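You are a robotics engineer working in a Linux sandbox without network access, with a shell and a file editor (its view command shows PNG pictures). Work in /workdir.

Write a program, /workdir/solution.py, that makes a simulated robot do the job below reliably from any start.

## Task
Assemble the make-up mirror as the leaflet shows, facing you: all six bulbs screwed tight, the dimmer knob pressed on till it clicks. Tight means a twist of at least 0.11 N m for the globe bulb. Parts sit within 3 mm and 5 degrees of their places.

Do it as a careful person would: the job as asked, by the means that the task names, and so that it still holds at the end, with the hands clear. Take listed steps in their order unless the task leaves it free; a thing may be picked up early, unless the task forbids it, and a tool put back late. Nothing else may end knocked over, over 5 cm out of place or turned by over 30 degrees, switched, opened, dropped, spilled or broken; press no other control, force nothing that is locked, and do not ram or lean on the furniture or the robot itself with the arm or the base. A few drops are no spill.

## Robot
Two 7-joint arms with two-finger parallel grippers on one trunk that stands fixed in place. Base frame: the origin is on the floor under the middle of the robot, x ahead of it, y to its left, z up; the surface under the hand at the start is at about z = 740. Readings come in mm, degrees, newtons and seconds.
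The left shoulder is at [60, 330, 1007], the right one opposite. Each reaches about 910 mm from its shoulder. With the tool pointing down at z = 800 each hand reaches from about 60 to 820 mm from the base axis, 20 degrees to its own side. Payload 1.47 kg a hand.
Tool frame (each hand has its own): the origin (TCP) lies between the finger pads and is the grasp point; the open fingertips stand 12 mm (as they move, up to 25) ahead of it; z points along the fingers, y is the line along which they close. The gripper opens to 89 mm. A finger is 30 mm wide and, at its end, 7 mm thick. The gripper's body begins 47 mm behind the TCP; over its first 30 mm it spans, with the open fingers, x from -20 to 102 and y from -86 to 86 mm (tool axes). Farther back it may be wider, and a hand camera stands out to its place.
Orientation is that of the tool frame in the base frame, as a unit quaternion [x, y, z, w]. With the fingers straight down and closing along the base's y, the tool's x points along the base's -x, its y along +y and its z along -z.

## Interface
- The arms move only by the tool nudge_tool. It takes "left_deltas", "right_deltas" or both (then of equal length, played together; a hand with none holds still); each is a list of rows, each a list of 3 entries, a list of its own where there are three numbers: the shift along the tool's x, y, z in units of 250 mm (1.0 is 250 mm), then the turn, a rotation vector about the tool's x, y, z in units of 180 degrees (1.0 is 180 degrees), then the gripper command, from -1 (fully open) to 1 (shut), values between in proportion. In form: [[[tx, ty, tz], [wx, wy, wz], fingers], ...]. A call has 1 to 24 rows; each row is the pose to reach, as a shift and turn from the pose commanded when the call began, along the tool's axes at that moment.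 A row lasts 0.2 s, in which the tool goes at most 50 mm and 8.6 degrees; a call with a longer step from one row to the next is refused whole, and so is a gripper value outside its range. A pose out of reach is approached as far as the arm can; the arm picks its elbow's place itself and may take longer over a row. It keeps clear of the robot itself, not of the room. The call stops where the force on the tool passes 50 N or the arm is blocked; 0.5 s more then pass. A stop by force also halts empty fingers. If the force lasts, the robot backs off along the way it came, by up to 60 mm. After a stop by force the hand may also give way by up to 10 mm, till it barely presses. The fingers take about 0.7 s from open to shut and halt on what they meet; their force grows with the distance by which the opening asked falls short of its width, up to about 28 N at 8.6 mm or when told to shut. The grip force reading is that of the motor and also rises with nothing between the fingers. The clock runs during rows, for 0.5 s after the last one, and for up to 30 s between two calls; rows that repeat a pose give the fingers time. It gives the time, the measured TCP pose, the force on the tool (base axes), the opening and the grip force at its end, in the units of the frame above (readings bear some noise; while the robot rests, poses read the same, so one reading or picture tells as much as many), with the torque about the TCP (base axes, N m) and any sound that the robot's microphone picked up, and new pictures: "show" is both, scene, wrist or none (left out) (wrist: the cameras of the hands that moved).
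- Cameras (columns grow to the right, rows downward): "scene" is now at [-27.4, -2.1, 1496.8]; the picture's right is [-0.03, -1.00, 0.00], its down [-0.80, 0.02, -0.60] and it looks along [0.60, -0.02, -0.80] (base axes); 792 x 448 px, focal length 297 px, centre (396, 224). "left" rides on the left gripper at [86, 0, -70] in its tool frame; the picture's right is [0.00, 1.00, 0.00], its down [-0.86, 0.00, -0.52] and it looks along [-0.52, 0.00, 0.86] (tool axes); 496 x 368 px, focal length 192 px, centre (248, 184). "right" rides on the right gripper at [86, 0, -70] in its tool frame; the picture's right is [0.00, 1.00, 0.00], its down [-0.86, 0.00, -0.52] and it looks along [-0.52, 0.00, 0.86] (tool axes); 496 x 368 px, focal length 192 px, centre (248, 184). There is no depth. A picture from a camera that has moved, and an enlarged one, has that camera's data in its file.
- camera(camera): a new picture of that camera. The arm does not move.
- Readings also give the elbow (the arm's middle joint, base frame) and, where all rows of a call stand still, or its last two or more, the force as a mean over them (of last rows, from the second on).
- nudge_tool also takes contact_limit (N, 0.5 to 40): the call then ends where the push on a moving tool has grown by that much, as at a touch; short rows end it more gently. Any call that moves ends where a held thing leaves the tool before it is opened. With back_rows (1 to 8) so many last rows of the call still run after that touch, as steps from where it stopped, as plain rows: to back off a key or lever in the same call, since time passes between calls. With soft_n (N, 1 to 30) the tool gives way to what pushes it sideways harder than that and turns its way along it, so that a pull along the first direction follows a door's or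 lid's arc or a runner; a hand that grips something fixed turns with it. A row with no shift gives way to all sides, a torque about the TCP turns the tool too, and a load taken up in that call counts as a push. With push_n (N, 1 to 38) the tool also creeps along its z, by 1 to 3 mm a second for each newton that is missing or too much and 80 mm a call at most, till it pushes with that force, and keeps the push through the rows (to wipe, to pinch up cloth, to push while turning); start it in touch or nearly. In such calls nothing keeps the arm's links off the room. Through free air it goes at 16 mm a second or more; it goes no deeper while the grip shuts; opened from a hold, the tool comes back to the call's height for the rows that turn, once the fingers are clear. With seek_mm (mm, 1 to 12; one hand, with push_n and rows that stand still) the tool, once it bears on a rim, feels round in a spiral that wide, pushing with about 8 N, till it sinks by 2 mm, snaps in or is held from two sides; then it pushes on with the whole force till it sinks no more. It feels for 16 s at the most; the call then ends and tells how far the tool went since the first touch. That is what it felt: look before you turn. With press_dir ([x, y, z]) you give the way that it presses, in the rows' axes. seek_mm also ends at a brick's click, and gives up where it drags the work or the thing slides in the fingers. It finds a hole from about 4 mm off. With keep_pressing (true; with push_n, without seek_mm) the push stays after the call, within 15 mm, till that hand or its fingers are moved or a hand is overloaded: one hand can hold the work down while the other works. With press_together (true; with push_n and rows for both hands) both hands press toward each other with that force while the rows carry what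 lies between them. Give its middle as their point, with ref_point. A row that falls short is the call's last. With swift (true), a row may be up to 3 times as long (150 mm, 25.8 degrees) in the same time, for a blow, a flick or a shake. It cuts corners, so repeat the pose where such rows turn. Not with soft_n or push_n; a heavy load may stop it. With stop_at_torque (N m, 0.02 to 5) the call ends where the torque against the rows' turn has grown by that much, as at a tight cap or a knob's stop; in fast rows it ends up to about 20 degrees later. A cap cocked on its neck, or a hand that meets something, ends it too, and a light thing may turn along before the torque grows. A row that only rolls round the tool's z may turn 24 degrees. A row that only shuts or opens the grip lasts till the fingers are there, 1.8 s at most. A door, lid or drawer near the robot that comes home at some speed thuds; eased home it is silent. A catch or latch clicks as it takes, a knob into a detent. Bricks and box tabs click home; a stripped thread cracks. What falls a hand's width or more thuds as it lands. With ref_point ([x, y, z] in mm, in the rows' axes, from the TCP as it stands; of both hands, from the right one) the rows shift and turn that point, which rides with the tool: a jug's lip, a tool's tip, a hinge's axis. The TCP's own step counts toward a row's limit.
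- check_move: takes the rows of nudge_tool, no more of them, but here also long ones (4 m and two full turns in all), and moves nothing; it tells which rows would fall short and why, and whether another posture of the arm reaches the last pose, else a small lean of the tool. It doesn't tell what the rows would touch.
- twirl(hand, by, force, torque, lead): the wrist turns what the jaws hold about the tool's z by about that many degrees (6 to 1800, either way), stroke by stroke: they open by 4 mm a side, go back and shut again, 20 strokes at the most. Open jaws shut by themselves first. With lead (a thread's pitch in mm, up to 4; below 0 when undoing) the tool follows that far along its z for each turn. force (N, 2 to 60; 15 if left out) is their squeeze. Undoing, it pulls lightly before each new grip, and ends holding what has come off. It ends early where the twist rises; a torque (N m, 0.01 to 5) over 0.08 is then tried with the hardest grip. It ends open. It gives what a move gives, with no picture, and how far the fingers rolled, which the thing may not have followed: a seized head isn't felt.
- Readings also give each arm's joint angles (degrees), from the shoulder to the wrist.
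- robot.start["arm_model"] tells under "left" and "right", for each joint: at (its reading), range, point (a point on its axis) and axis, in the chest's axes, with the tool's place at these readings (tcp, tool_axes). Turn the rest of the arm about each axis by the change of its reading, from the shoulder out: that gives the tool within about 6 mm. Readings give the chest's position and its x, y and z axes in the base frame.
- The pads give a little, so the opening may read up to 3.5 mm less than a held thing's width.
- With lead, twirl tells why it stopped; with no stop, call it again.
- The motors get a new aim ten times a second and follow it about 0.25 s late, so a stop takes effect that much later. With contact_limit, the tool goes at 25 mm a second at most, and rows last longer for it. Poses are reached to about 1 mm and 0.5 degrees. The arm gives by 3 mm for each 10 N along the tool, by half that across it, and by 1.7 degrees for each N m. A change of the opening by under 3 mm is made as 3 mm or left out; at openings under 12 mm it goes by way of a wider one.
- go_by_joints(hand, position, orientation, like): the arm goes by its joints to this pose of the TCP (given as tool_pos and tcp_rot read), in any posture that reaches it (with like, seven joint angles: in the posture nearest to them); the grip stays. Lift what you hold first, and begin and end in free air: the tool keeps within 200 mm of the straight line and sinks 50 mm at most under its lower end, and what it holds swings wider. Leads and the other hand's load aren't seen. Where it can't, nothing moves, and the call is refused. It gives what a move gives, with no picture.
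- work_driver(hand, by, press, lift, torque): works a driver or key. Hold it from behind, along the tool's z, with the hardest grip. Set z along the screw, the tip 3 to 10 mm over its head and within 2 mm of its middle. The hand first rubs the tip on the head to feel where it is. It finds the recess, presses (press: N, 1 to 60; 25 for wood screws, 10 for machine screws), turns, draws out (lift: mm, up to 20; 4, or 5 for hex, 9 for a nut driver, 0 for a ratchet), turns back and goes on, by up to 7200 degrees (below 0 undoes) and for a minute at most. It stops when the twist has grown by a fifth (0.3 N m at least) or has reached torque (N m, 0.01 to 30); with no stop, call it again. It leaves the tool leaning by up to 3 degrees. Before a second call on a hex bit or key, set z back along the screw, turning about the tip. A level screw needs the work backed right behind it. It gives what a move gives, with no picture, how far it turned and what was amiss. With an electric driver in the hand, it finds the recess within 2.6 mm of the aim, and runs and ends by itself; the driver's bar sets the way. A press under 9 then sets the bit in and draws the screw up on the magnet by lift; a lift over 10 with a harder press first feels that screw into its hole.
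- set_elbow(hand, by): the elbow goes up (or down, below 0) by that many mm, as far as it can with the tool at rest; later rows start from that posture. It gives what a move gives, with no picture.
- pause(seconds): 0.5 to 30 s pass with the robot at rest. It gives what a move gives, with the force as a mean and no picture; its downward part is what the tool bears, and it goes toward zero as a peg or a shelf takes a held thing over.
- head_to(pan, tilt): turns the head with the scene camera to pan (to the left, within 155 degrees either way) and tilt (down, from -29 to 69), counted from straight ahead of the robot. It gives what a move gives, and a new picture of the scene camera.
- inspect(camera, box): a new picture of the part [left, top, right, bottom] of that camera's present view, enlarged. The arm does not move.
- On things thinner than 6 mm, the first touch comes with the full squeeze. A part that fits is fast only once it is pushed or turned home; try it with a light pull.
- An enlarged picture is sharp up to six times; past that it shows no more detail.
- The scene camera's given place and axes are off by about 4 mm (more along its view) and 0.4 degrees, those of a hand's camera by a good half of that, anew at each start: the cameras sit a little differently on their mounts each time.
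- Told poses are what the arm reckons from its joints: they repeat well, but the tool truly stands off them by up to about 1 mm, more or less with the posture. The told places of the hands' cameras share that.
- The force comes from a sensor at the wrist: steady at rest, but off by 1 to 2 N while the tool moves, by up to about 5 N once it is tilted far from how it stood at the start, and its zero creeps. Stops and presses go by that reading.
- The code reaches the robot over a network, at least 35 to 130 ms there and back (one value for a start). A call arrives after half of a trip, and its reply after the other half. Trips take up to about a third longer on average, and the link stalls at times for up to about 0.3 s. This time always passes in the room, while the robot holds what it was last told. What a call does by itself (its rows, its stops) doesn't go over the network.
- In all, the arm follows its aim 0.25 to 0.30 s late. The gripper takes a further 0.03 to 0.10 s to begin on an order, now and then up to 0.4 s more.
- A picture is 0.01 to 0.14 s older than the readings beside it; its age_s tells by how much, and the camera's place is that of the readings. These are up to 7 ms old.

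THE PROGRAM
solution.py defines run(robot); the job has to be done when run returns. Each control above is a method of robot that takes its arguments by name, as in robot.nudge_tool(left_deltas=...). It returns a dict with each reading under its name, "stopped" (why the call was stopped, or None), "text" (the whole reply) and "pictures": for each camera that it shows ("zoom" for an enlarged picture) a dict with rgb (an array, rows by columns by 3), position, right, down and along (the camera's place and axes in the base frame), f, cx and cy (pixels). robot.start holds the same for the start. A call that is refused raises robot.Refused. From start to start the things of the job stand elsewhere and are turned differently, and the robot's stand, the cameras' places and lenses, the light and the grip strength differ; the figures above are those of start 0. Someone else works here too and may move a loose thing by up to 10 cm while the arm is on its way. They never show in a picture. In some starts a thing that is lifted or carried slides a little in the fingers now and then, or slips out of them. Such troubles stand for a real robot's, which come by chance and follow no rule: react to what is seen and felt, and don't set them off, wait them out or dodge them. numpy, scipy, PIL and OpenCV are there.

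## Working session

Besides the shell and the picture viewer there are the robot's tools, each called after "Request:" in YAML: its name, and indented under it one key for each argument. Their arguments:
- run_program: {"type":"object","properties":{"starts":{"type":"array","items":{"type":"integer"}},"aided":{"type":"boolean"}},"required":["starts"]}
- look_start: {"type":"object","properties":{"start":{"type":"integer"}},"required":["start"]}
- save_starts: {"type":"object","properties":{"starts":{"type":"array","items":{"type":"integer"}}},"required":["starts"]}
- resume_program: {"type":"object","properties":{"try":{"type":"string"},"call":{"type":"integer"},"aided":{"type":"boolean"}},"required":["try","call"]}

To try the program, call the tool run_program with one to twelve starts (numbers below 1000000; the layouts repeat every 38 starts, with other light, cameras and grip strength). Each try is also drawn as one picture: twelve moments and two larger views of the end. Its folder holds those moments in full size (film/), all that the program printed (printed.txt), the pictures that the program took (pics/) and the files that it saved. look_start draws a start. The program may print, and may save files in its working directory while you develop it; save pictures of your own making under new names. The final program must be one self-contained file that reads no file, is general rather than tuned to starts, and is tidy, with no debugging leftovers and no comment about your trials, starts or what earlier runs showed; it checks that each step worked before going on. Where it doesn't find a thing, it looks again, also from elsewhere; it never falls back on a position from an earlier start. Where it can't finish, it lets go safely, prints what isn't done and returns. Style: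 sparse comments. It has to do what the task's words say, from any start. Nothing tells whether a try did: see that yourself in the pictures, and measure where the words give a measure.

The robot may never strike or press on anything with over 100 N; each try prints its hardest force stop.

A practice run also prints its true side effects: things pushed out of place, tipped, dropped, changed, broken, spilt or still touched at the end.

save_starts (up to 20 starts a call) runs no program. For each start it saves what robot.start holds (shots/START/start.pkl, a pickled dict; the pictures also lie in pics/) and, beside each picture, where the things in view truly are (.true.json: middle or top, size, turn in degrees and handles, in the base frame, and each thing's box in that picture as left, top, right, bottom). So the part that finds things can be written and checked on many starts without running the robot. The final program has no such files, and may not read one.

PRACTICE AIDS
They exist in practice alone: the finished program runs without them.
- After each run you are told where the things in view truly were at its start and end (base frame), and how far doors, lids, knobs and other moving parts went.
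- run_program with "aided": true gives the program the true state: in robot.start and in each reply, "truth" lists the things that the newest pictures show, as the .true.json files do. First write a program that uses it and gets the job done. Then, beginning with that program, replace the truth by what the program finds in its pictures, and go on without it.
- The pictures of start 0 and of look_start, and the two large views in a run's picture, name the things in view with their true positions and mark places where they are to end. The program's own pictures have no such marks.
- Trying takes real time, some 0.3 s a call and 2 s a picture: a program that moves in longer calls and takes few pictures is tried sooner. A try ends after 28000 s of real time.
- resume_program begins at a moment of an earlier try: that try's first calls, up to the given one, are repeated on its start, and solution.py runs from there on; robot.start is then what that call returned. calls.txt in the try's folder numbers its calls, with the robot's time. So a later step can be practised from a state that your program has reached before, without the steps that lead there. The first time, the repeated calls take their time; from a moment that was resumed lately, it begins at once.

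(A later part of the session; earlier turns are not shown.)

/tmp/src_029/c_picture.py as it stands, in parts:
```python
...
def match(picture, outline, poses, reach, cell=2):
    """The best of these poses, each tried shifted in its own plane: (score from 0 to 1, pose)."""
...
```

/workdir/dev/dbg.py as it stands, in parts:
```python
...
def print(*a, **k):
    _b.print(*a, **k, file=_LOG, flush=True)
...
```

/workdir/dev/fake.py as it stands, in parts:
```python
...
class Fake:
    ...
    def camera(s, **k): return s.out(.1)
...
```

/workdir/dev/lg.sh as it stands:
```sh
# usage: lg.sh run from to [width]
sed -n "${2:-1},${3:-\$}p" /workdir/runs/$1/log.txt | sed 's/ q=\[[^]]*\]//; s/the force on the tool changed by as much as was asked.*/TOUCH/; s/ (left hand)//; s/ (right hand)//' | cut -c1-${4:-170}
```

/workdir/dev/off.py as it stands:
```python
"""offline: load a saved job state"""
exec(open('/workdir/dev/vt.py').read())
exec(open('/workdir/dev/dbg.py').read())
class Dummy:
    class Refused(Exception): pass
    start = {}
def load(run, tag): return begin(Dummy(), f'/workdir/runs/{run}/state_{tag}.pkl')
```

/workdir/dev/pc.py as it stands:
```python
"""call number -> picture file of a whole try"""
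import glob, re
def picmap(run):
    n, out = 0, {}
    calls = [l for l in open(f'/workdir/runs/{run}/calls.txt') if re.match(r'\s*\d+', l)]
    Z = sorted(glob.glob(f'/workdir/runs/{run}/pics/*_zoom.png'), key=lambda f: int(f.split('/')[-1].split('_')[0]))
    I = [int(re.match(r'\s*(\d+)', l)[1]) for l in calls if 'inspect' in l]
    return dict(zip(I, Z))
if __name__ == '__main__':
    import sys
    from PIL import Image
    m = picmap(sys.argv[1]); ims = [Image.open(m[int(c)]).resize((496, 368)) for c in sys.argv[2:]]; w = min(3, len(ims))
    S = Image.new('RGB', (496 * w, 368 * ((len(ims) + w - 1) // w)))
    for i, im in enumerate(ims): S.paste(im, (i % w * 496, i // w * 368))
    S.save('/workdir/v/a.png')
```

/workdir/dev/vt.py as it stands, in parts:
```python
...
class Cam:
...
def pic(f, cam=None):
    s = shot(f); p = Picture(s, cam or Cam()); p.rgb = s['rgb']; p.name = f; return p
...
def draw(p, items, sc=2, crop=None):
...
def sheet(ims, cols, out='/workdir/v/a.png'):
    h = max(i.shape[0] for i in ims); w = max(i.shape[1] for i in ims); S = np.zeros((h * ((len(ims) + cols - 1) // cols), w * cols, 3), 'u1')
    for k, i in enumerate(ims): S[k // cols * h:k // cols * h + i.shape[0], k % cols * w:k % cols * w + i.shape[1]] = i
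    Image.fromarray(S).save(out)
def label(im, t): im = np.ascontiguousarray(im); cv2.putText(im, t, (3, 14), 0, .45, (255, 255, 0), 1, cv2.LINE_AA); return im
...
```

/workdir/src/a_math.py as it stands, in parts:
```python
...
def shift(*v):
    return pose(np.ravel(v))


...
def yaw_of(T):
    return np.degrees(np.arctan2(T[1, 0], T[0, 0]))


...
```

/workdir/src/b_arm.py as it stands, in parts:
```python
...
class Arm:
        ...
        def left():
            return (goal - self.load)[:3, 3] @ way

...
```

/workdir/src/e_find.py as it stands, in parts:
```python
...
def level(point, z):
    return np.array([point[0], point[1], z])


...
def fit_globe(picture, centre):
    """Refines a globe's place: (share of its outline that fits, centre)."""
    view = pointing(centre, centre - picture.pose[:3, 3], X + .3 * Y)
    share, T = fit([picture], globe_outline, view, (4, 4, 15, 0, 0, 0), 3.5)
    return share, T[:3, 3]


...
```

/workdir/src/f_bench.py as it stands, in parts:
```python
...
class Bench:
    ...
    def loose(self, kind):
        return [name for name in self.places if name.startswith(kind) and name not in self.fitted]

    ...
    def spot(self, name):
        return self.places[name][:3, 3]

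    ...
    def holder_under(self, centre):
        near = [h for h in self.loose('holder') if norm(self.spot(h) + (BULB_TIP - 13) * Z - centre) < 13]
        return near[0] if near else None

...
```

View /workdir/runs/031_start4/film.png

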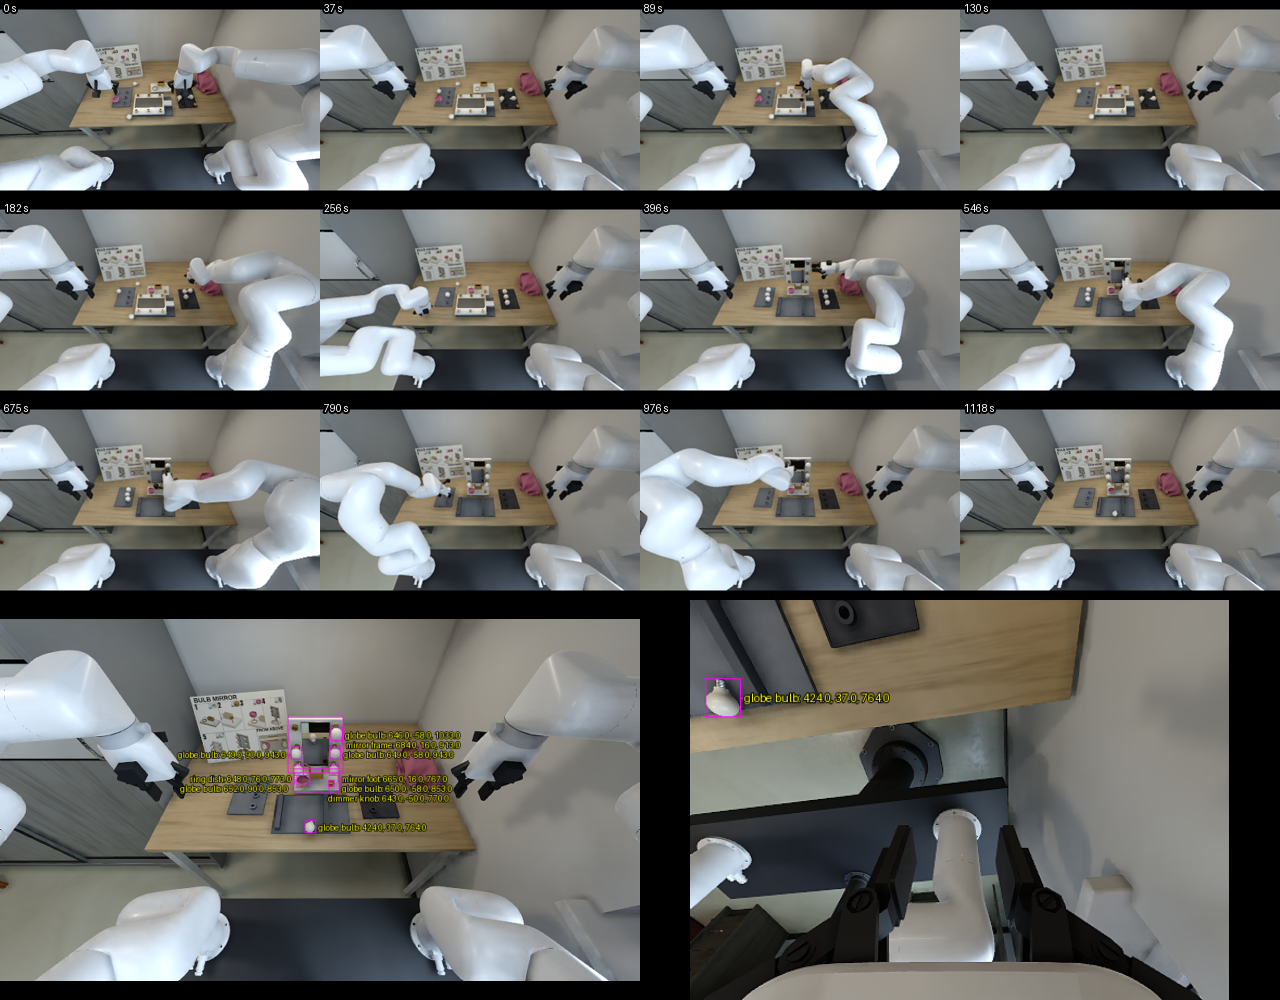

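```bash
cd /workdir && sh dev/lg.sh 031_start4 660 722 180; echo; sh dev/lg.sh 031_start5 588 612 220
```

```text
#557 t=909.5 go_b L  p=[576.6 93.2 1032.8] F=[0.7 -1.4 0.9] T=[0.03 0.13 0.23] op=40.0 
   face_socket: (np.int64(30), 300)
   see_socket: 0 [667.2 91.3 1034.3] z [-1.000 0.006 -0.019] vs seat [-0.6 0.5 4.1]
   check_bulb: grasp [-0.52 0.08 7.85] axis [-0.208 -0.132 0.969]
#560 t=911.9 nudg4 L  p=[615.0 93.3 1032.1] F=[0.4 -1.4 0.9] T=[0.03 0.15 0.20] op=40.0 
#561 t=913.7 nudg6 L contact_limit=4 p=[621.2 93.0 1031.5] F=[0.0 -1.2 0.5] T=[0.03 0.10 0.20] op=40.0 
   standing_out: 29.4
#563 t=918.9 nudg20 L stop_at_torque=0.12 p=[622.3 90.2 1033.4] F=[-0.1 -1.3 0.9] T=[0.03 0.15 0.22] op=40.0 
#564 t=923.5 nudg20 L stop_at_torque=0.12 p=[622.4 91.9 1030.6] F=[0.6 -1.2 0.5] T=[-0.02 0.07 0.21] op=40.0 
   standing_out: 29.0
#566 t=925.0 nudg3 L contact_limit=4 p=[620.0 92.1 1029.8] F=[0.6 -1.3 0.6] T=[-0.03 0.09 0.21] op=40.0 
   standing_out: 32.7
#568 t=929.9 nudg20 L  p=[619.6 90.2 1032.9] F=[0.2 -1.1 0.5] T=[0.05 0.09 0.19] op=40.0 
#569 t=934.5 nudg20 L  p=[618.1 92.7 1031.1] F=[0.3 -1.2 0.7] T=[0.02 0.13 0.20] op=40.0 
#570 t=936.1 nudg5 L contact_limit=4 p=[608.7 92.9 1032.1] F=[0.3 -1.3 0.8] T=[0.03 0.13 0.21] op=40.0 
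#571 t=937.1 nudg2 L  p=[573.5 93.5 1031.0] F=[0.0 -1.7 0.9] T=[0.02 0.17 0.27] op=40.0 
   see_socket: 0 [674.2 91.0 1034.8] z [-1.000 0.006 0.007] vs seat [-0.3 1.0 -2.9]
   check_bulb: grasp [-0.73 0.12 7.49] axis [-0.297 -0.005 0.955]
#574 t=939.8 nudg5 L  p=[620.7 92.2 1032.2] F=[0.1 -1.6 0.7] T=[-0.03 0.11 0.26] op=40.0 
#575 t=941.8 nudg7 L contact_limit=4 p=[630.0 91.9 1032.8] F=[-1.0 -1.4 1.1] T=[-0.02 0.13 0.23] op=40.0 
   standing_out: 31.5
#577 t=946.6 nudg20 L stop_at_torque=0.12 p=[630.3 91.0 1035.9] F=[-1.0 -1.3 1.2] T=[0.07 0.14 0.24] op=40.0 
#578 t=951.2 nudg20 L stop_at_torque=0.12 p=[631.7 90.2 1033.2] F=[-0.5 -1.0 0.6] T=[-0.04 0.15 0.23] op=40.0 
   standing_out: 40.5
#580 t=952.9 nudg4 L contact_limit=4 p=[629.6 89.6 1032.2] F=[-0.1 -1.1 1.1] T=[-0.05 0.15 0.26] op=40.0 
   standing_out: 43.3
#582 t=957.7 nudg20 L  p=[628.4 90.5 1034.9] F=[-0.3 -1.1 0.7] T=[0.06 0.14 0.19] op=40.0 
#583 t=962.3 nudg20 L  p=[627.6 91.9 1032.3] F=[-0.2 -1.3 1.1] T=[-0.02 0.15 0.22] op=40.0 
#584 t=964.3 nudg7 L contact_limit=4 p=[615.0 91.6 1032.9] F=[0.1 -1.3 0.9] T=[-0.01 0.15 0.22] op=40.0 
#585 t=965.3 nudg2 L  p=[580.8 92.0 1032.4] F=[0.2 -1.3 1.0] T=[0.00 0.17 0.22] op=40.0 
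   see_socket: 0 [674.0 91.4 1035.2] z [-1.000 0.006 0.006] vs seat [-0.7 1.4 -2.7]
   check_bulb: grasp [-0.96 -0.03 7.86] axis [-0.300 -0.008 0.954]
#588 t=968.2 nudg4 L  p=[621.3 92.8 1034.1] F=[-0.1 -1.7 0.8] T=[-0.02 0.13 0.28] op=40.0 
#589 t=970.2 nudg7 L contact_limit=4 p=[629.4 91.9 1032.8] F=[-0.6 -1.4 0.7] T=[-0.01 0.11 0.22] op=40.0 
   standing_out: 32.3
#591 t=975.8 nudg20 L stop_at_torque=0.12 p=[629.7 91.1 1035.4] F=[-0.1 -1.4 0.5] T=[0.09 0.09 0.24] op=40.0 
#592 t=981.6 nudg20 L stop_at_torque=0.12 p=[630.2 90.6 1032.7] F=[-1.2 -0.5 0.8] T=[-0.05 0.15 0.26] op=40.0 
   standing_out: 29.4
#594 t=983.0 nudg3 L contact_limit=4 p=[628.8 90.4 1031.6] F=[0.0 -1.1 0.9] T=[-0.04 0.15 0.19] op=40.0 
   standing_out: 32.5
#596 t=987.9 nudg20 L  p=[627.4 91.0 1034.6] F=[-0.5 -1.2 0.6] T=[0.06 0.09 0.19] op=40.0 
#597 t=992.5 nudg20 L  p=[626.5 91.4 1031.8] F=[-0.1 -1.3 1.0] T=[0.01 0.15 0.20] op=40.0 
#598 t=994.3 nudg6 L contact_limit=4 p=[614.7 91.8 1033.4] F=[0.2 -1.3 1.0] T=[-0.01 0.16 0.19] op=40.0 
#599 t=995.3 nudg2 L  p=[579.7 93.0 1032.5] F=[0.2 -1.2 0.6] T=[0.00 0.10 0.19] op=40.0 
   see_socket: 0 [674.7 91.6 1035.0] z [-1.000 0.006 0.009] vs seat [-0.9 1.2 -3.4]
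   check_bulb: grasp [-1.40 -0.13 8.00] axis [-0.301 -0.010 0.954]
#602 t=997.7 nudg4 L  p=[622.4 92.0 1034.0] F=[0.1 -1.3 0.9] T=[0.00 0.15 0.22] op=40.0 
#603 t=999.7 nudg7 L contact_limit=4 p=[629.6 91.6 1033.2] F=[-0.7 -1.2 1.2] T=[0.00 0.14 0.21] op=40.0 
   standing_out: 31.7
#605 t=1004.9 nudg20 L stop_at_torque=0.12 p=[629.9 91.8 1034.6] F=[-1.4 -1.2 0.9] T=[0.08 0.16 0.23] op=40.0 
#606 t=1009.5 nudg20 L stop_at_torque=0.12 p=[631.0 90.7 1033.1] F=[-0.1 -1.0 0.9] T=[-0.05 0.12 0.25] op=40.0 
   standing_out: 40.8
#608 t=1011.0 nudg3 L contact_limit=4 p=[628.6 90.9 1032.0] F=[0.1 -1.3 1.2] T=[-0.06 0.19 0.23] op=40.0 
   standing_out: 34.0
   start_thread: 303.33463677620153
#610 t=1012.2 nudg1 L  p=[628.7 90.9 1032.1] F=[0.3 -1.4 1.3] T=[-0.05 0.16 0.23] op=49.1 heard: thud
#611 t=1015.8 nudg15 L  p=[628.8 90.9 1032.4] F=[0.1 -1.4 1.0] T=[-0.05 0.13 0.24] op=49.1 
!! regrip: a bulb is not seen in its socket
!! tighten: a bulb is not seen in its socket
!! fit_bulb: a bulb is not seen in its socket
Setback: a bulb is not seen in its socket.
>> clear_hand left
#613 t=1019.4 nudg5 L contact_limit=15 p=[566.6 81.6 1016.7] F=[0.6 -1.4 1.0] T=[-0.06 0.11 0.25] op=49.1 

>> fit_bulb
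>> take right bulb 16
#490 t=819.9 go_b R  p=[318.3 -64.6 853.4] F=[1.0 -0.8 -0.4] T=[0.07 0.07 0.01] op=48.4 
#491 t=822.2 go_b R  p=[550.9 -203.5 867.3] F=[0.4 0.0 -0.4] T=[0.01 0.06 0.00] op=48.4 
#492 t=824.0 nudg2 R  p=[550.2 -206.3 865.4] F=[0.5 -0.4 0.0] T=[0.06 0.06 0.00] op=51.6 
#494 t=825.0 nudg1 R  p=[549.3 -203.6 829.6] F=[0.5 -0.3 0.0] T=[0.08 0.08 0.00] op=51.6 
#495 t=827.2 nudg8 R contact_limit=5 p=[549.6 -203.3 797.2] F=[0.8 -0.1 -0.2] T=[0.02 0.13 -0.01] op=51.6 
#496 t=828.7 nudg1 R  p=[549.6 -203.4 797.2] F=[0.8 0.0 -0.2] T=[0.00 0.13 -0.01] op=39.3 
   grasp [0.4 0.2 7.9] axis [-0.00 0.00 1.00] tool [0.00 -0.00 -1.00]
#497 t=830.3 nudg5 R  p=[549.3 -203.3 867.1] F=[0.4 -0.5 -0.5] T=[0.08 0.07 -0.01] op=39.3 
   check_bulb: grasp [-0.05 0.08 8.09] axis [-0.004 0.006 1.000]
#499 t=838.3 go_b R  p=[502.9 -193.6 898.1] F=[0.2 0.4 -0.5] T=[-0.07 0.04 -0.03] op=39.3 the right wrist leant on something, up to 48 N | hardest press of base, trunk or arm so far: 44 N | stops so far: 1 | stopped: the
!! face_socket: stopped: the arm was blocked (hand on something outside); the commanded pose is now the measured one
!! fit_bulb: stopped: the arm was blocked (hand on something outside); the commanded pose is now the measured one
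Setback: stopped: the arm was blocked (hand on something outside); the commanded pose is now the measured one.
>> clear_hand left
>> clear_hand right
>> set_down right
#500 t=840.2 go_b R  p=[598.7 -252.2 938.3] F=[0.4 -0.2 -0.2] T=[0.03 0.06 -0.03] op=39.3 the right wrist leant on something, up to 8 N | hardest press of base, trunk or arm so far: 44 N | stops so far: 1
#501 t=841.7 go_b R  p=[551.2 -203.4 857.9] F=[0.1 -0.2 -0.4] T=[0.03 0.03 0.00] op=39.3 hardest press of base, trunk or arm so far: 44 N | stops so far: 1
#502 t=842.9 nudg3 R  p=[549.6 -203.8 814.7] F=[0.5 -0.4 -0.3] T=[0.06 0.08 0.00] op=39.3 hardest press of base, trunk or arm so far: 44 N | stops so far: 1
#503 t=845.7 nudg10 R contact_limit=2.5 p=[549.8 -203.6 797.4] F=[0.7 -0.4 0.0] T=[0.08 0.10 0.00] op=39.3 hardest press of base, trunk or arm so far: 44 N | stops so far: 1 | stopped in row 10: TOUCH
#504 t=846.7 nudg12 R contact_limit=2.5 p=[549.6 -203.7 797.4] F=[0.2 -0.8 0.6] T=[0.04 0.08 -0.01] op=39.3 hardest press of base, trunk or arm so far: 44 N | stops so far: 1 | stopped in row 2: TOUCH
#505 t=847.7 nudg1 R  p=[549.6 -203.8 797.3] F=[0.4 -0.5 0.1] T=[0.08 0.06 0.00] op=49.7 hardest press of base, trunk or arm so far: 44 N | stops so far: 1
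#506 t=850.9 nudg5 R contact_limit=15 p=[549.3 -204.0 862.9] F=[0.4 -0.4 -0.5] T=[0.06 0.06 -0.01] op=49.7 hardest press of base, trunk or arm so far: 44 N | stops so far: 1
```

```bash
cd /workdir && grep -E '^#(49[0-9]|50[01]) ' runs/031_start5/log.txt | sed 's/F=.*op=/op=/' | cut -c1-330; ls runs/031_start5 | tr '\n' ' '; sh dev/lg.sh 031_start4 649 660 180; python3 dev/pc.py 031_start4 553 559 562 565 573 579 601 604 607
```

```text
#490 t=819.9 go_b R  p=[318.3 -64.6 853.4] op=48.4 q=[-14 9 86 146 -66 69 108] 
#491 t=822.2 go_b R  p=[550.9 -203.5 867.3] op=48.4 q=[-42 28 62 115 -30 55 92] 
#492 t=824.0 nudg2 R  p=[550.2 -206.3 865.4] op=51.6 q=[-43 27 62 116 -30 54 92] 
#494 t=825.0 nudg1 R  p=[549.3 -203.6 829.6] op=51.6 q=[-39 31 58 117 -34 50 94] 
#495 t=827.2 nudg8 R contact_limit=5 p=[549.6 -203.3 797.2] op=51.6 q=[-35 34 53 118 -37 47 97] 
#496 t=828.7 nudg1 R  p=[549.6 -203.4 797.2] op=39.3 q=[-35 34 53 118 -37 47 97] 
#497 t=830.3 nudg5 R  p=[549.3 -203.3 867.1] op=39.3 q=[-42 26 62 116 -29 54 92] 
#499 t=838.3 go_b R  p=[502.9 -193.6 898.1] op=39.3 q=[4 33 31 90 -33 100 -42] the right wrist leant on something, up to 48 N | hardest press of base, trunk or arm so far: 44 N | stops so far: 1 | stopped (right hand): the arm was blocked (hand on something outside); the commanded pose is now the measured one
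#500 t=840.2 go_b R  p=[598.7 -252.2 938.3] op=39.3 q=[12 18 4 100 -20 67 -4] the right wrist leant on something, up to 8 N | hardest press of base, trunk or arm so far: 44 N | stops so far: 1
#501 t=841.7 go_b R  p=[551.2 -203.4 857.9] op=39.3 q=[45 17 -32 118 12 48 33] hardest press of base, trunk or arm so far: 44 N | stops so far: 1
calls.txt film film.png log.txt pics printed.txt solution.py state_c226.pkl state_c292.pkl state_c32.pkl state_c336.pkl state_c380.pkl state_c442.pkl state_c46.pkl state_c489.pkl state_c513.pkl state_c562.pkl state_c72.pkl state_c93.pkl >> fit_bulb
>> take left bulb 17
#548 t=891.7 go_b L  p=[561.3 3.9 1103.2] F=[0.1 -1.6 0.8] T=[0.01 0.13 0.26] op=49.1 
#549 t=894.8 go_b L  p=[651.6 276.2 867.4] F=[-0.1 -0.8 0.5] T=[0.15 -0.03 0.01] op=49.1 
#550 t=895.8 nudg2 L  p=[650.2 276.5 866.0] F=[0.2 -1.2 0.2] T=[0.21 0.01 0.01] op=49.1 
#552 t=897.0 nudg3 L  p=[630.8 280.6 826.4] F=[0.0 -1.2 0.2] T=[0.21 0.01 0.09] op=49.1 
#553 t=899.3 nudg8 L contact_limit=5 p=[642.2 277.0 795.6] F=[0.0 -0.8 0.4] T=[0.14 0.02 0.07] op=49.1 
#554 t=900.8 nudg1 L  p=[642.3 277.1 795.9] F=[0.1 -0.9 0.5] T=[0.14 0.03 0.07] op=40.0 
   grasp [-0.7 -0.8 7.5] axis [-0.00 -0.00 1.00] tool [0.35 -0.08 -0.93]
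#555 t=902.4 nudg5 L  p=[617.3 282.8 860.6] F=[0.1 -1.1 0.7] T=[0.18 0.06 0.08] op=40.0 
   check_bulb: grasp [-0.37 -0.09 7.75] axis [-0.208 -0.122 0.970]
#557 t=909.5 go_b L  p=[576.6 93.2 1032.8] F=[0.7 -1.4 0.9] T=[0.03 0.13 0.23] op=40.0 Traceback (most recent call last):
  File "/workdir/dev/pc.py", line 12, in <module>
    m = picmap(sys.argv[1]); ims = [Image.open(m[int(c)]).resize((496, 368)) for c in sys.argv[2:]]; w = min(3, len(ims))
                                               ~^^^^^^^^
KeyError: 553
```

View /workdir/v/a.png

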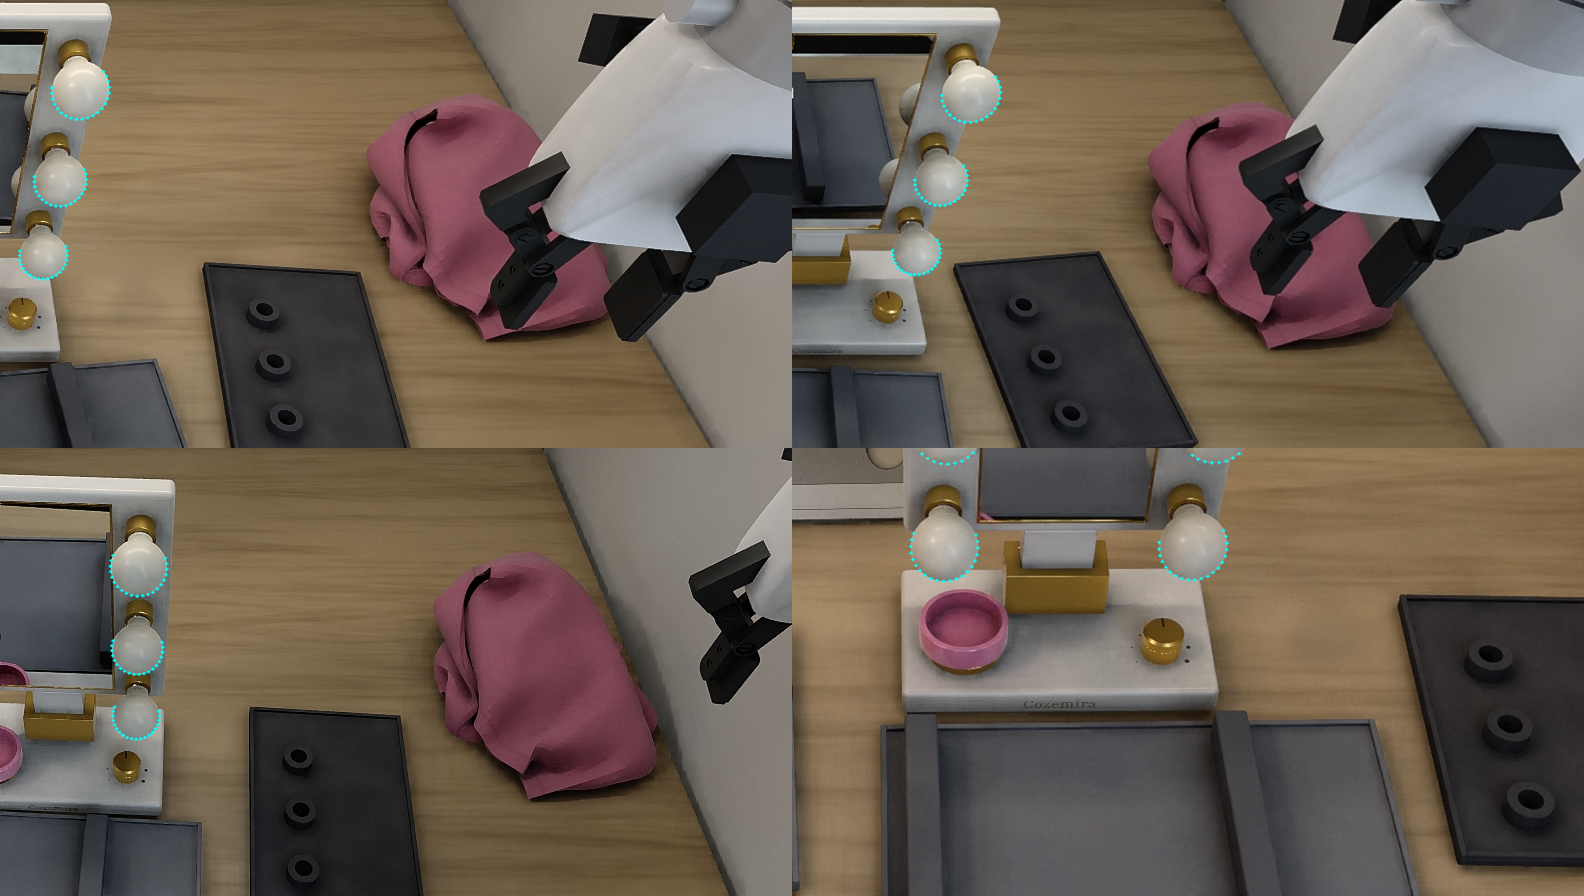

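```bash
cd /workdir && python3 dev/pc.py 031_start4 551 556 562 573 601 607; grep -n "stand_bulb\|bulb 17" runs/031_start4/log.txt | head -30
```

```text
36:    bulb 17 at [392.7 217.7 749.3] err [-10.3 5.7 -6.7] yaw -26.6/54.0 tilt 0.0/69 (#35)
120:>> stand_bulb right bulb 18
145:>> stand_bulb right bulb 16
172:>> stand_bulb right bulb 19
194:>> stand_bulb left bulb 15
216:    bulb 17 at [403.6 213.3 757.0] err [0.6 1.3 1.0] yaw -116.2/54.0 tilt 69.6/69 (#166)
217:>> stand_bulb left bulb 17
218:>> take left bulb 17
229:    bulb 17 at [403.3 213.5 810.9] err [0.3 1.5 -0.1] yaw -115.9/54.0 tilt 67.1/69 (#175)
233:    bulb 17 at [421.2 436.1 818.0] err [0.2 0.1 -0.0] yaw -44.8/125.0 tilt 68.9/71 (#177)
240:    bulb 17 at [417.0 437.4 756.5] err [0.0 0.4 0.5] yaw -48.8/126.0 tilt 69.9/69 (#184)
241:>> stand_bulb left bulb 17
242:>> take left bulb 17
251:    bulb 17 at [416.1 436.5 810.6] err [0.1 -0.5 -0.4] yaw -48.5/126.0 tilt 66.7/69 (#191)
256:    bulb 17 at [653.1 274.7 839.5] err [1.1 -1.3 1.5] yaw 3.3/167.0 tilt 0.9/3 (#194)
265:    bulb 17 at [651.5 276.0 778.3] err [1.5 -1.0 0.3] yaw 3.4/167.0 tilt 0.0/0 (#203)
267:>> stand_bulb left bulb 20
650:>> take left bulb 17
```

View /workdir/v/a.png

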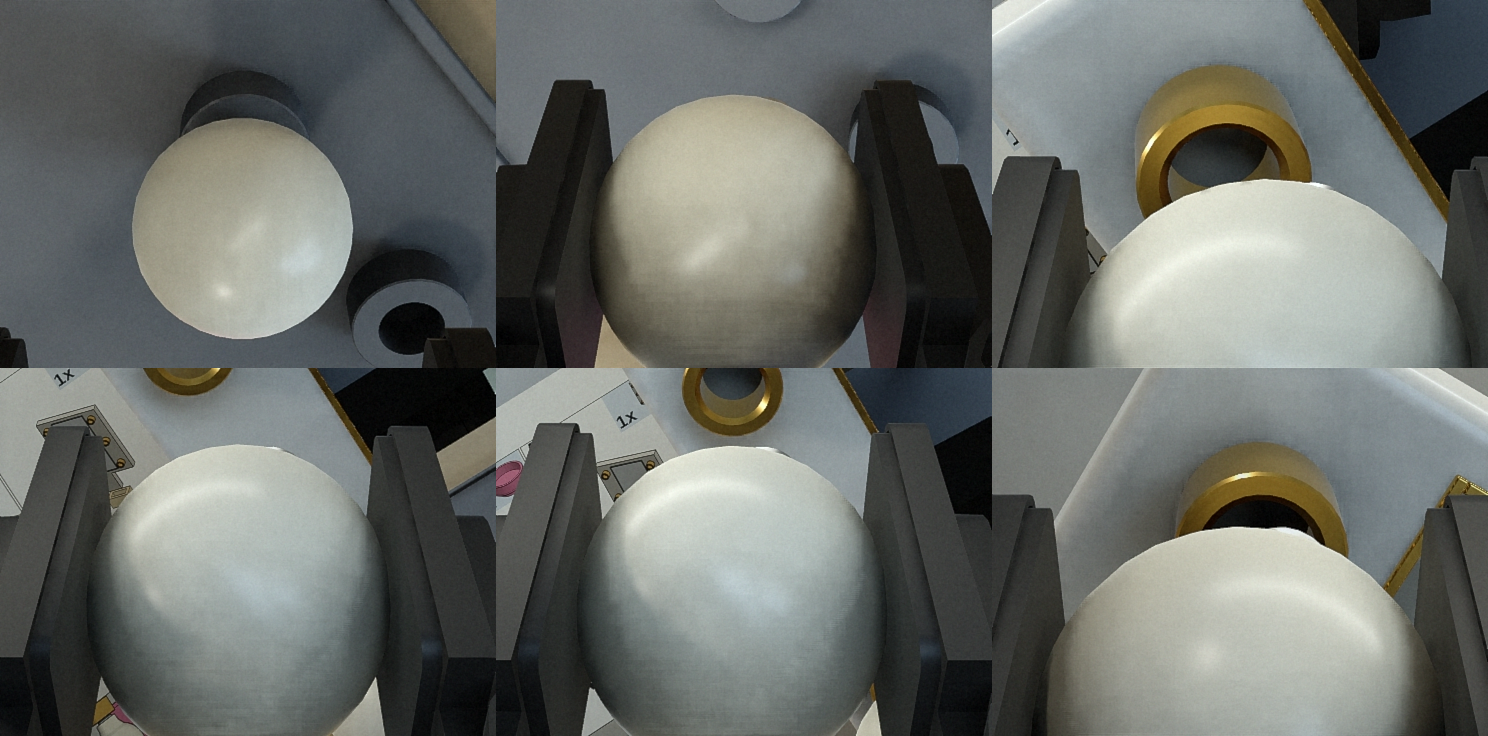

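```bash
cd /workdir && ls runs/031_start4 | grep state | tr '\n' ' '; sh dev/lg.sh 031_start4 252 294 170; cat > dev/w5.py <<'E'
import os; os.environ['FAKE']='1'
exec(open('/workdir/dev/off.py').read())
exec(open('/workdir/dev/pc.py').read().split("if __name__")[0])
for tag in ('c35','c547'):
    job = load('031_start4', tag)
    for n,T in job.places.items():
        if n[:4] in ('hold','boar') or tag > 'c4' and n.startswith('bulb'): print(n, T[:3,3], round(yaw_of(T),1))
cam = Cam(); cam.mount = job.left.camera.mount
p = pic(picmap('031_start4')[551], cam)
B = job.places['bulb 17']; h = job.holder_under(B[:3,3])
s, c = fit_globe(p, match(p, globe_outline, [shift(level(B[:3,3], 789))], 12, 1)[1][:3, 3]); print(s, c, job.spot(h))
sheet([draw(p, [(holder_outline, job.places[h]), (globe_outline, shift(c))] + [(holder_outline, job.places[n]) for n in job.loose('holder')], 2)], 1)
E
python3 dev/w5.py
```

```text
state_c253.pkl state_c326.pkl state_c35.pkl state_c372.pkl state_c421.pkl state_c49.pkl state_c490.pkl state_c547.pkl state_c623.pkl state_c637.pkl state_c650.pkl state_c664.pkl state_c678.pkl state_c72.pkl state_c94.pkl #192 t=277.6 go_b L  p=[596.1 -0.1 975.3] F=[-0.5 -0.4 0.4] T=[0.10 -0.07 0.05] op=38.9 
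#193 t=279.7 go_b L  p=[651.9 286.2 855.9] F=[-0.7 -0.6 1.1] T=[0.22 -0.08 0.08] op=38.9 
>> check_hold left
   grasp [-2.0 0.2 13.6] axis [0.80 0.01 0.61]
    bulb 17 at [653.1 274.7 839.5] err [1.1 -1.3 1.5] yaw 3.3/167.0 tilt 0.9/3 (#194)
#195 t=282.4 nudg4 L  p=[650.3 289.9 811.7] F=[-0.6 -0.6 0.5] T=[0.13 -0.06 0.07] op=38.9 
#196 t=283.6 nudg10 L contact_limit=2.5 p=[650.4 289.6 809.8] F=[-0.3 -0.8 1.0] T=[0.12 -0.06 0.06] op=38.9 stopped in row 3: TOUCH
#197 t=285.1 nudg4 L push_n=5 p=[650.6 289.6 809.7] F=[-1.6 -0.6 4.8] T=[0.13 -0.01 0.06] op=38.9 
#198 t=290.1 nudg2 L push_n=5 seek_mm=4 p=[649.4 287.0 796.9] F=[-0.1 -0.6 1.3] T=[0.12 -0.06 0.06] op=38.9 the left tool went since the first touch: [-1.1, -2.6, -12.9] 
#199 t=291.1 nudg1 L  p=[649.4 287.1 796.9] F=[-0.4 -0.3 0.8] T=[0.13 -0.05 0.06] op=51.1 
#200 t=293.1 nudg3 L  p=[650.0 338.5 835.8] F=[-0.4 -0.8 0.6] T=[0.13 -0.04 0.06] op=51.1 
>> look_round left
#201 t=297.9 nudg15 L  p=[715.5 200.9 904.2] F=[-0.5 -0.4 0.5] T=[0.04 -0.03 0.03] op=88.7 
    bulb 17 at [651.5 276.0 778.3] err [1.5 -1.0 0.3] yaw 3.4/167.0 tilt 0.0/0 (#203)
    bulb 20 at [757.3 206.4 756.7] err [1.3 1.4 0.7] yaw -140.4/25.0 tilt 69.7/69 (#203)
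>> stand_bulb left bulb 20
>> take left bulb 20
#204 t=303.7 nudg11 L  p=[717.4 261.1 821.4] F=[-0.6 -1.0 0.4] T=[0.14 -0.04 0.11] op=50.8 
#206 t=304.8 nudg1 L  p=[732.4 238.2 793.9] F=[-0.8 -1.2 0.5] T=[0.16 -0.07 0.14] op=50.8 
#207 t=307.0 nudg8 L contact_limit=5 p=[745.8 222.2 770.5] F=[-0.4 -0.6 0.7] T=[0.13 -0.01 0.07] op=50.8 
#208 t=308.5 nudg1 L  p=[745.7 222.2 770.8] F=[-0.5 -0.6 0.6] T=[0.12 -0.03 0.08] op=39.2 
   grasp [-0.1 1.1 14.5] axis [0.45 0.01 0.89] tool [0.39 -0.55 -0.74]
#209 t=310.2 nudg5 L  p=[745.9 222.3 825.6] F=[-0.5 -0.8 0.5] T=[0.14 -0.03 0.09] op=39.2 
>> check_hold left
   grasp [-0.6 -0.0 15.9] axis [0.48 -0.00 0.88]
    bulb 20 at [758.9 206.0 811.1] err [0.9 1.0 0.1] yaw -140.5/24.0 tilt 70.9/69 (#210)
#211 t=314.4 go_b L  p=[564.8 166.2 916.8] F=[-0.2 -0.8 0.6] T=[0.12 0.03 0.07] op=39.2 
#212 t=315.5 go_b L  p=[534.3 263.2 862.6] F=[-0.3 -0.1 0.6] T=[0.02 0.02 0.02] op=39.2 
>> check_hold left
   grasp [-0.4 -0.1 15.7] axis [0.49 0.01 0.87]
    bulb 20 at [542.8 266.3 839.5] err [1.8 1.3 0.5] yaw 123.5/-97.0 tilt 0.9/2 (#213)
#214 t=317.3 nudg4 L  p=[534.1 262.0 818.1] F=[-0.4 -0.6 0.6] T=[0.06 -0.02 0.05] op=39.2 
#215 t=319.0 nudg10 L contact_limit=2.5 p=[535.0 261.3 813.7] F=[0.8 -1.1 1.3] T=[0.09 -0.15 0.05] op=39.2 stopped in row 5: TOUCH
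#216 t=320.4 nudg4 L push_n=5 p=[534.9 261.3 813.7] F=[1.7 -1.8 4.3] T=[0.05 -0.15 0.04] op=39.2 
#217 t=323.7 nudg2 L push_n=5 seek_mm=4 p=[536.4 260.8 802.6] F=[-0.4 -0.7 0.9] T=[0.09 -0.01 0.05] op=39.2 the left tool went since the first touch: [1.6, -0.4, -11.1] |
#218 t=324.9 nudg1 L  p=[536.4 260.8 802.6] F=[-0.3 -0.7 0.6] T=[0.07 -0.01 0.05] op=50.8 
#219 t=326.1 nudg3 L  p=[507.8 249.1 859.6] F=[-0.3 -0.7 0.5] T=[0.09 -0.03 0.05] op=50.8 
#220 t=329.1 nudg10 L  p=[494.1 225.7 891.2] F=[-0.5 -0.9 0.5] T=[0.13 -0.05 0.07] op=47.5 
#222 t=330.4 nudg3 L  p=[494.4 209.5 808.5] F=[-0.3 -0.8 0.5] T=[0.13 -0.03 0.04] op=47.5 
#223 t=332.4 nudg6 L contact_limit=6 p=[494.5 185.6 792.6] F=[-0.6 -0.6 0.4] T=[0.11 -0.05 0.09] op=47.5 
#224 t=333.4 nudg1 L  p=[494.5 185.6 792.5] F=[-0.2 -0.2 0.6] T=[-0.26 -0.02 0.08] op=33.1 
#225 t=337.0 nudg15 L  p=[493.9 137.0 930.1] F=[-0.5 -0.3 -1.7] T=[0.17 -0.05 0.06] op=20.0 
#226 t=338.0 nudg1 L  p=[493.9 137.1 929.6] F=[-0.6 -0.2 -1.7] T=[0.17 -0.06 0.08] op=25.9 
board 1 [ 581.15 -247.83  747.93] 1.5
holder 2 [ 505.39 -219.82  760.94] 0.0
holder 3 [ 565.37 -218.24  760.94] 0.0
holder 4 [ 625.34 -216.66  760.93] 0.0
board 5 [604.64 305.09 747.98] -0.1
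holder 6 [529.57 275.26 760.98] 0.0
holder 7 [589.57 275.13 760.98] 0.0
holder 8 [649.57 274.99 760.98] 0.0
board 1 [ 581.32 -246.86  747.62] 1.6
holder 2 [ 505.49 -219.03  760.63] 0.0
holder 3 [ 565.46 -217.31  760.62] 0.0
holder 4 [ 625.44 -215.58  760.61] 0.0
board 5 [614.99 300.85 747.96] 4.1
holder 6 [542.35 265.52 760.96] 0.0
holder 7 [602.2  269.85 760.96] 0.0
holder 8 [662.04 274.17 760.96] 0.0
bulb 17 [651.5  276.02 788.97] 3.4
bulb in socket 5 [641.47 -56.53 854.07] 90.0
bulb in socket 3 [636.85 -58.19 942.61] -90.8
bulb in socket 1 [ 636.76  -57.56 1032.9 ] -90.7
bulb in socket 4 [641.31  90.86 854.17] -2.2
bulb in socket 2 [638.34  91.49 943.96] -92.5
1.0 [646.3  277.81 790.  ] [662.04 274.17 760.96]
```

View /workdir/v/a.png

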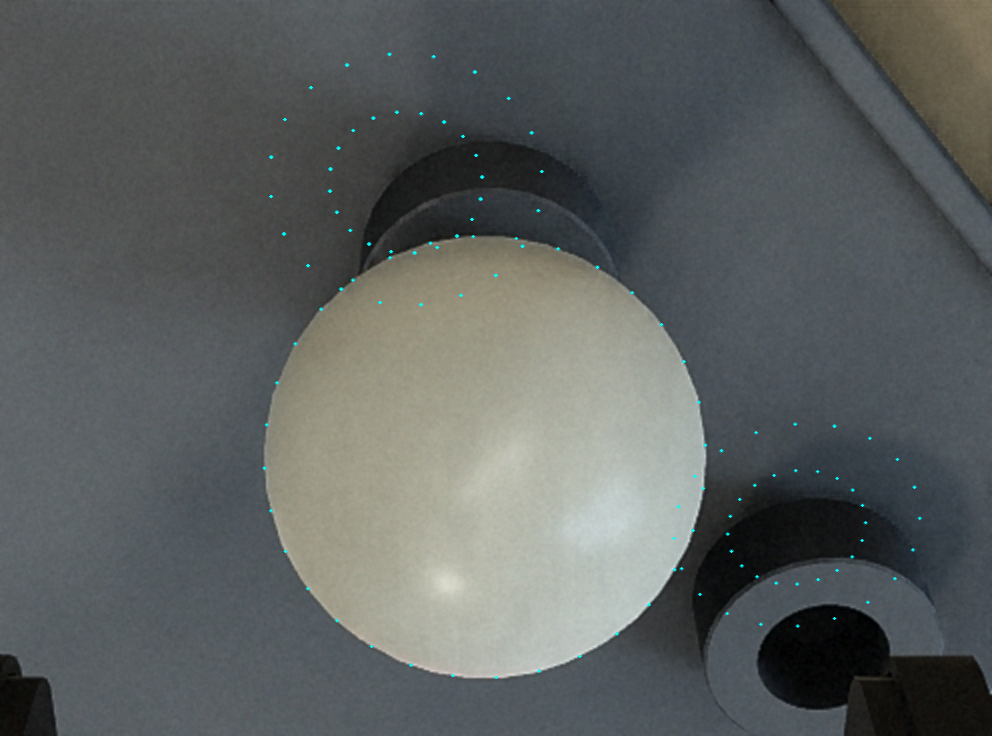

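```bash
cd /workdir && sh dev/lg.sh 031_start4 511 530 170;  sh dev/lg.sh 031_start4 586 600 170; cat > dev/w5.py <<'E'
import os; os.environ['FAKE']='1'
exec(open('/workdir/dev/off.py').read())
exec(open('/workdir/dev/pc.py').read().split("if __name__")[0])
ims=[]
job0 = load('031_start4', 'c94'); job = load('031_start4', 'c253')
cam = Cam(); cam.mount = job.left.camera.mount
pm = picmap('031_start4')
for c in (183, 202, 213):
    c = max(k for k in pm if k <= c); p = pic(pm[c], cam)
    for j in (job0, job):
        ims.append(label(draw(p, [(board_outline, j.places['board 5'])] + [(holder_outline, j.places[n]) for n in j.loose('holder')], 1), str(c)))
sheet(ims[::2] + ims[1::2], 3)
print(job0.places['board 5'], job.places['board 5'])
E
python3 dev/w5.py
```

```text
>> fit_bulb
#422 t=677.4 go_b R  p=[379.1 -255.0 1177.3] F=[0.1 0.1 -0.1] T=[0.07 0.02 -0.03] op=49.1 
#423 t=679.2 go_b R  p=[316.5 -366.0 1103.2] F=[0.4 0.0 0.4] T=[0.01 0.07 -0.01] op=49.1 
>> take left bulb 20
#424 t=683.0 nudg9 L  p=[540.7 265.8 864.9] F=[0.1 -1.1 0.7] T=[0.18 0.03 0.01] op=49.7 
#426 t=684.1 nudg1 L  p=[543.6 264.2 829.9] F=[0.1 -1.2 0.5] T=[0.21 0.03 0.02] op=49.7 
#427 t=686.3 nudg8 L contact_limit=5 p=[543.2 264.8 798.2] F=[-0.1 -1.1 0.5] T=[0.18 -0.01 0.02] op=49.7 
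#428 t=687.8 nudg1 L  p=[543.2 264.8 798.4] F=[-0.1 -1.1 0.5] T=[0.20 -0.01 0.02] op=39.2 
   grasp [-0.1 -0.1 9.0] axis [0.00 -0.01 1.00] tool [-0.00 -0.01 -1.00]
#429 t=689.6 nudg6 L  p=[542.9 264.7 868.0] F=[-0.2 -1.1 0.1] T=[0.19 -0.03 0.02] op=39.2 
   check_bulb: grasp [-0.59 -0.30 10.14] axis [0.004 -0.010 1.000]
#431 t=696.8 go_b L  p=[601.3 265.9 918.8] F=[0.0 -1.1 0.1] T=[0.05 0.03 0.13] op=39.2 
#432 t=698.7 go_b L  p=[576.5 90.7 852.6] F=[0.0 -1.0 0.9] T=[0.04 0.17 0.18] op=39.2 
   face_socket: (np.int64(0), 135)
   see_socket: 4 [674.8 92.0 854.4] z [-1.000 0.006 0.027] vs seat [-1.2 0.6 -3.5]
   check_bulb: grasp [-0.10 -0.27 9.23] axis [0.007 -0.006 1.000]
#435 t=701.5 nudg4 L  p=[620.0 92.3 855.4] F=[0.2 -1.1 0.3] T=[0.04 0.07 0.20] op=39.2 
#436 t=703.5 nudg7 L contact_limit=4 p=[626.4 91.7 855.1] F=[-2.4 -0.6 1.4] T=[0.04 0.10 0.15] op=39.2 
   standing_out: 37.6
#438 t=708.4 nudg18 L stop_at_torque=0.12 p=[628.0 91.5 855.4] F=[-0.7 -1.3 3.7] T=[0.00 -0.10 0.18] op=39.2 
>> fit_bulb
>> take left bulb 15
#491 t=784.6 nudg18 L  p=[590.3 275.0 865.0] F=[0.4 -1.0 0.4] T=[0.17 0.07 0.02] op=49.7 
#493 t=785.9 nudg3 L  p=[574.6 283.3 826.8] F=[0.3 -1.5 1.1] T=[0.24 0.07 0.07] op=49.7 
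#494 t=788.1 nudg8 L contact_limit=5 p=[583.8 277.5 795.2] F=[0.4 -1.1 0.6] T=[0.19 0.09 0.06] op=49.7 
#495 t=789.7 nudg1 L  p=[583.9 278.2 795.5] F=[0.3 -1.3 0.6] T=[0.23 0.07 0.07] op=38.3 
   grasp [0.5 0.0 7.4] axis [0.00 0.00 1.00] tool [0.32 -0.16 -0.94]
#496 t=791.3 nudg5 L  p=[561.7 289.8 861.2] F=[0.6 -1.4 0.5] T=[0.21 0.11 0.07] op=38.3 
   check_bulb: grasp [0.58 0.38 7.91] axis [-0.191 0.050 0.980]
#498 t=797.5 go_b L  p=[532.1 286.8 876.7] F=[0.5 -1.0 0.7] T=[0.14 0.09 0.06] op=38.3 
#499 t=799.4 go_b L  p=[578.4 338.8 988.1] F=[0.5 -1.1 0.7] T=[0.02 0.11 0.14] op=38.3 
#500 t=801.8 go_b L  p=[581.0 91.8 942.6] F=[0.3 -1.5 1.0] T=[-0.01 0.17 0.25] op=38.3 
   face_socket: (np.int64(15), 300)
   see_socket: 2 [670.5 91.2 944.4] z [-1.000 0.006 -0.010] vs seat [-0.5 0.6 0.8]
   check_bulb: grasp [0.64 0.13 7.75] axis [-0.288 0.022 0.957]
[[  1.    -0.     0.   606.06]
 [  0.     1.     0.   305.57]
 [ -0.    -0.     1.   747.98]
 [  0.     0.     0.     1.  ]] [[  1.    -0.07   0.   614.99]
 [  0.07   1.     0.   300.85]
 [ -0.    -0.     1.   747.96]
 [  0.     0.     0.     1.  ]]
```

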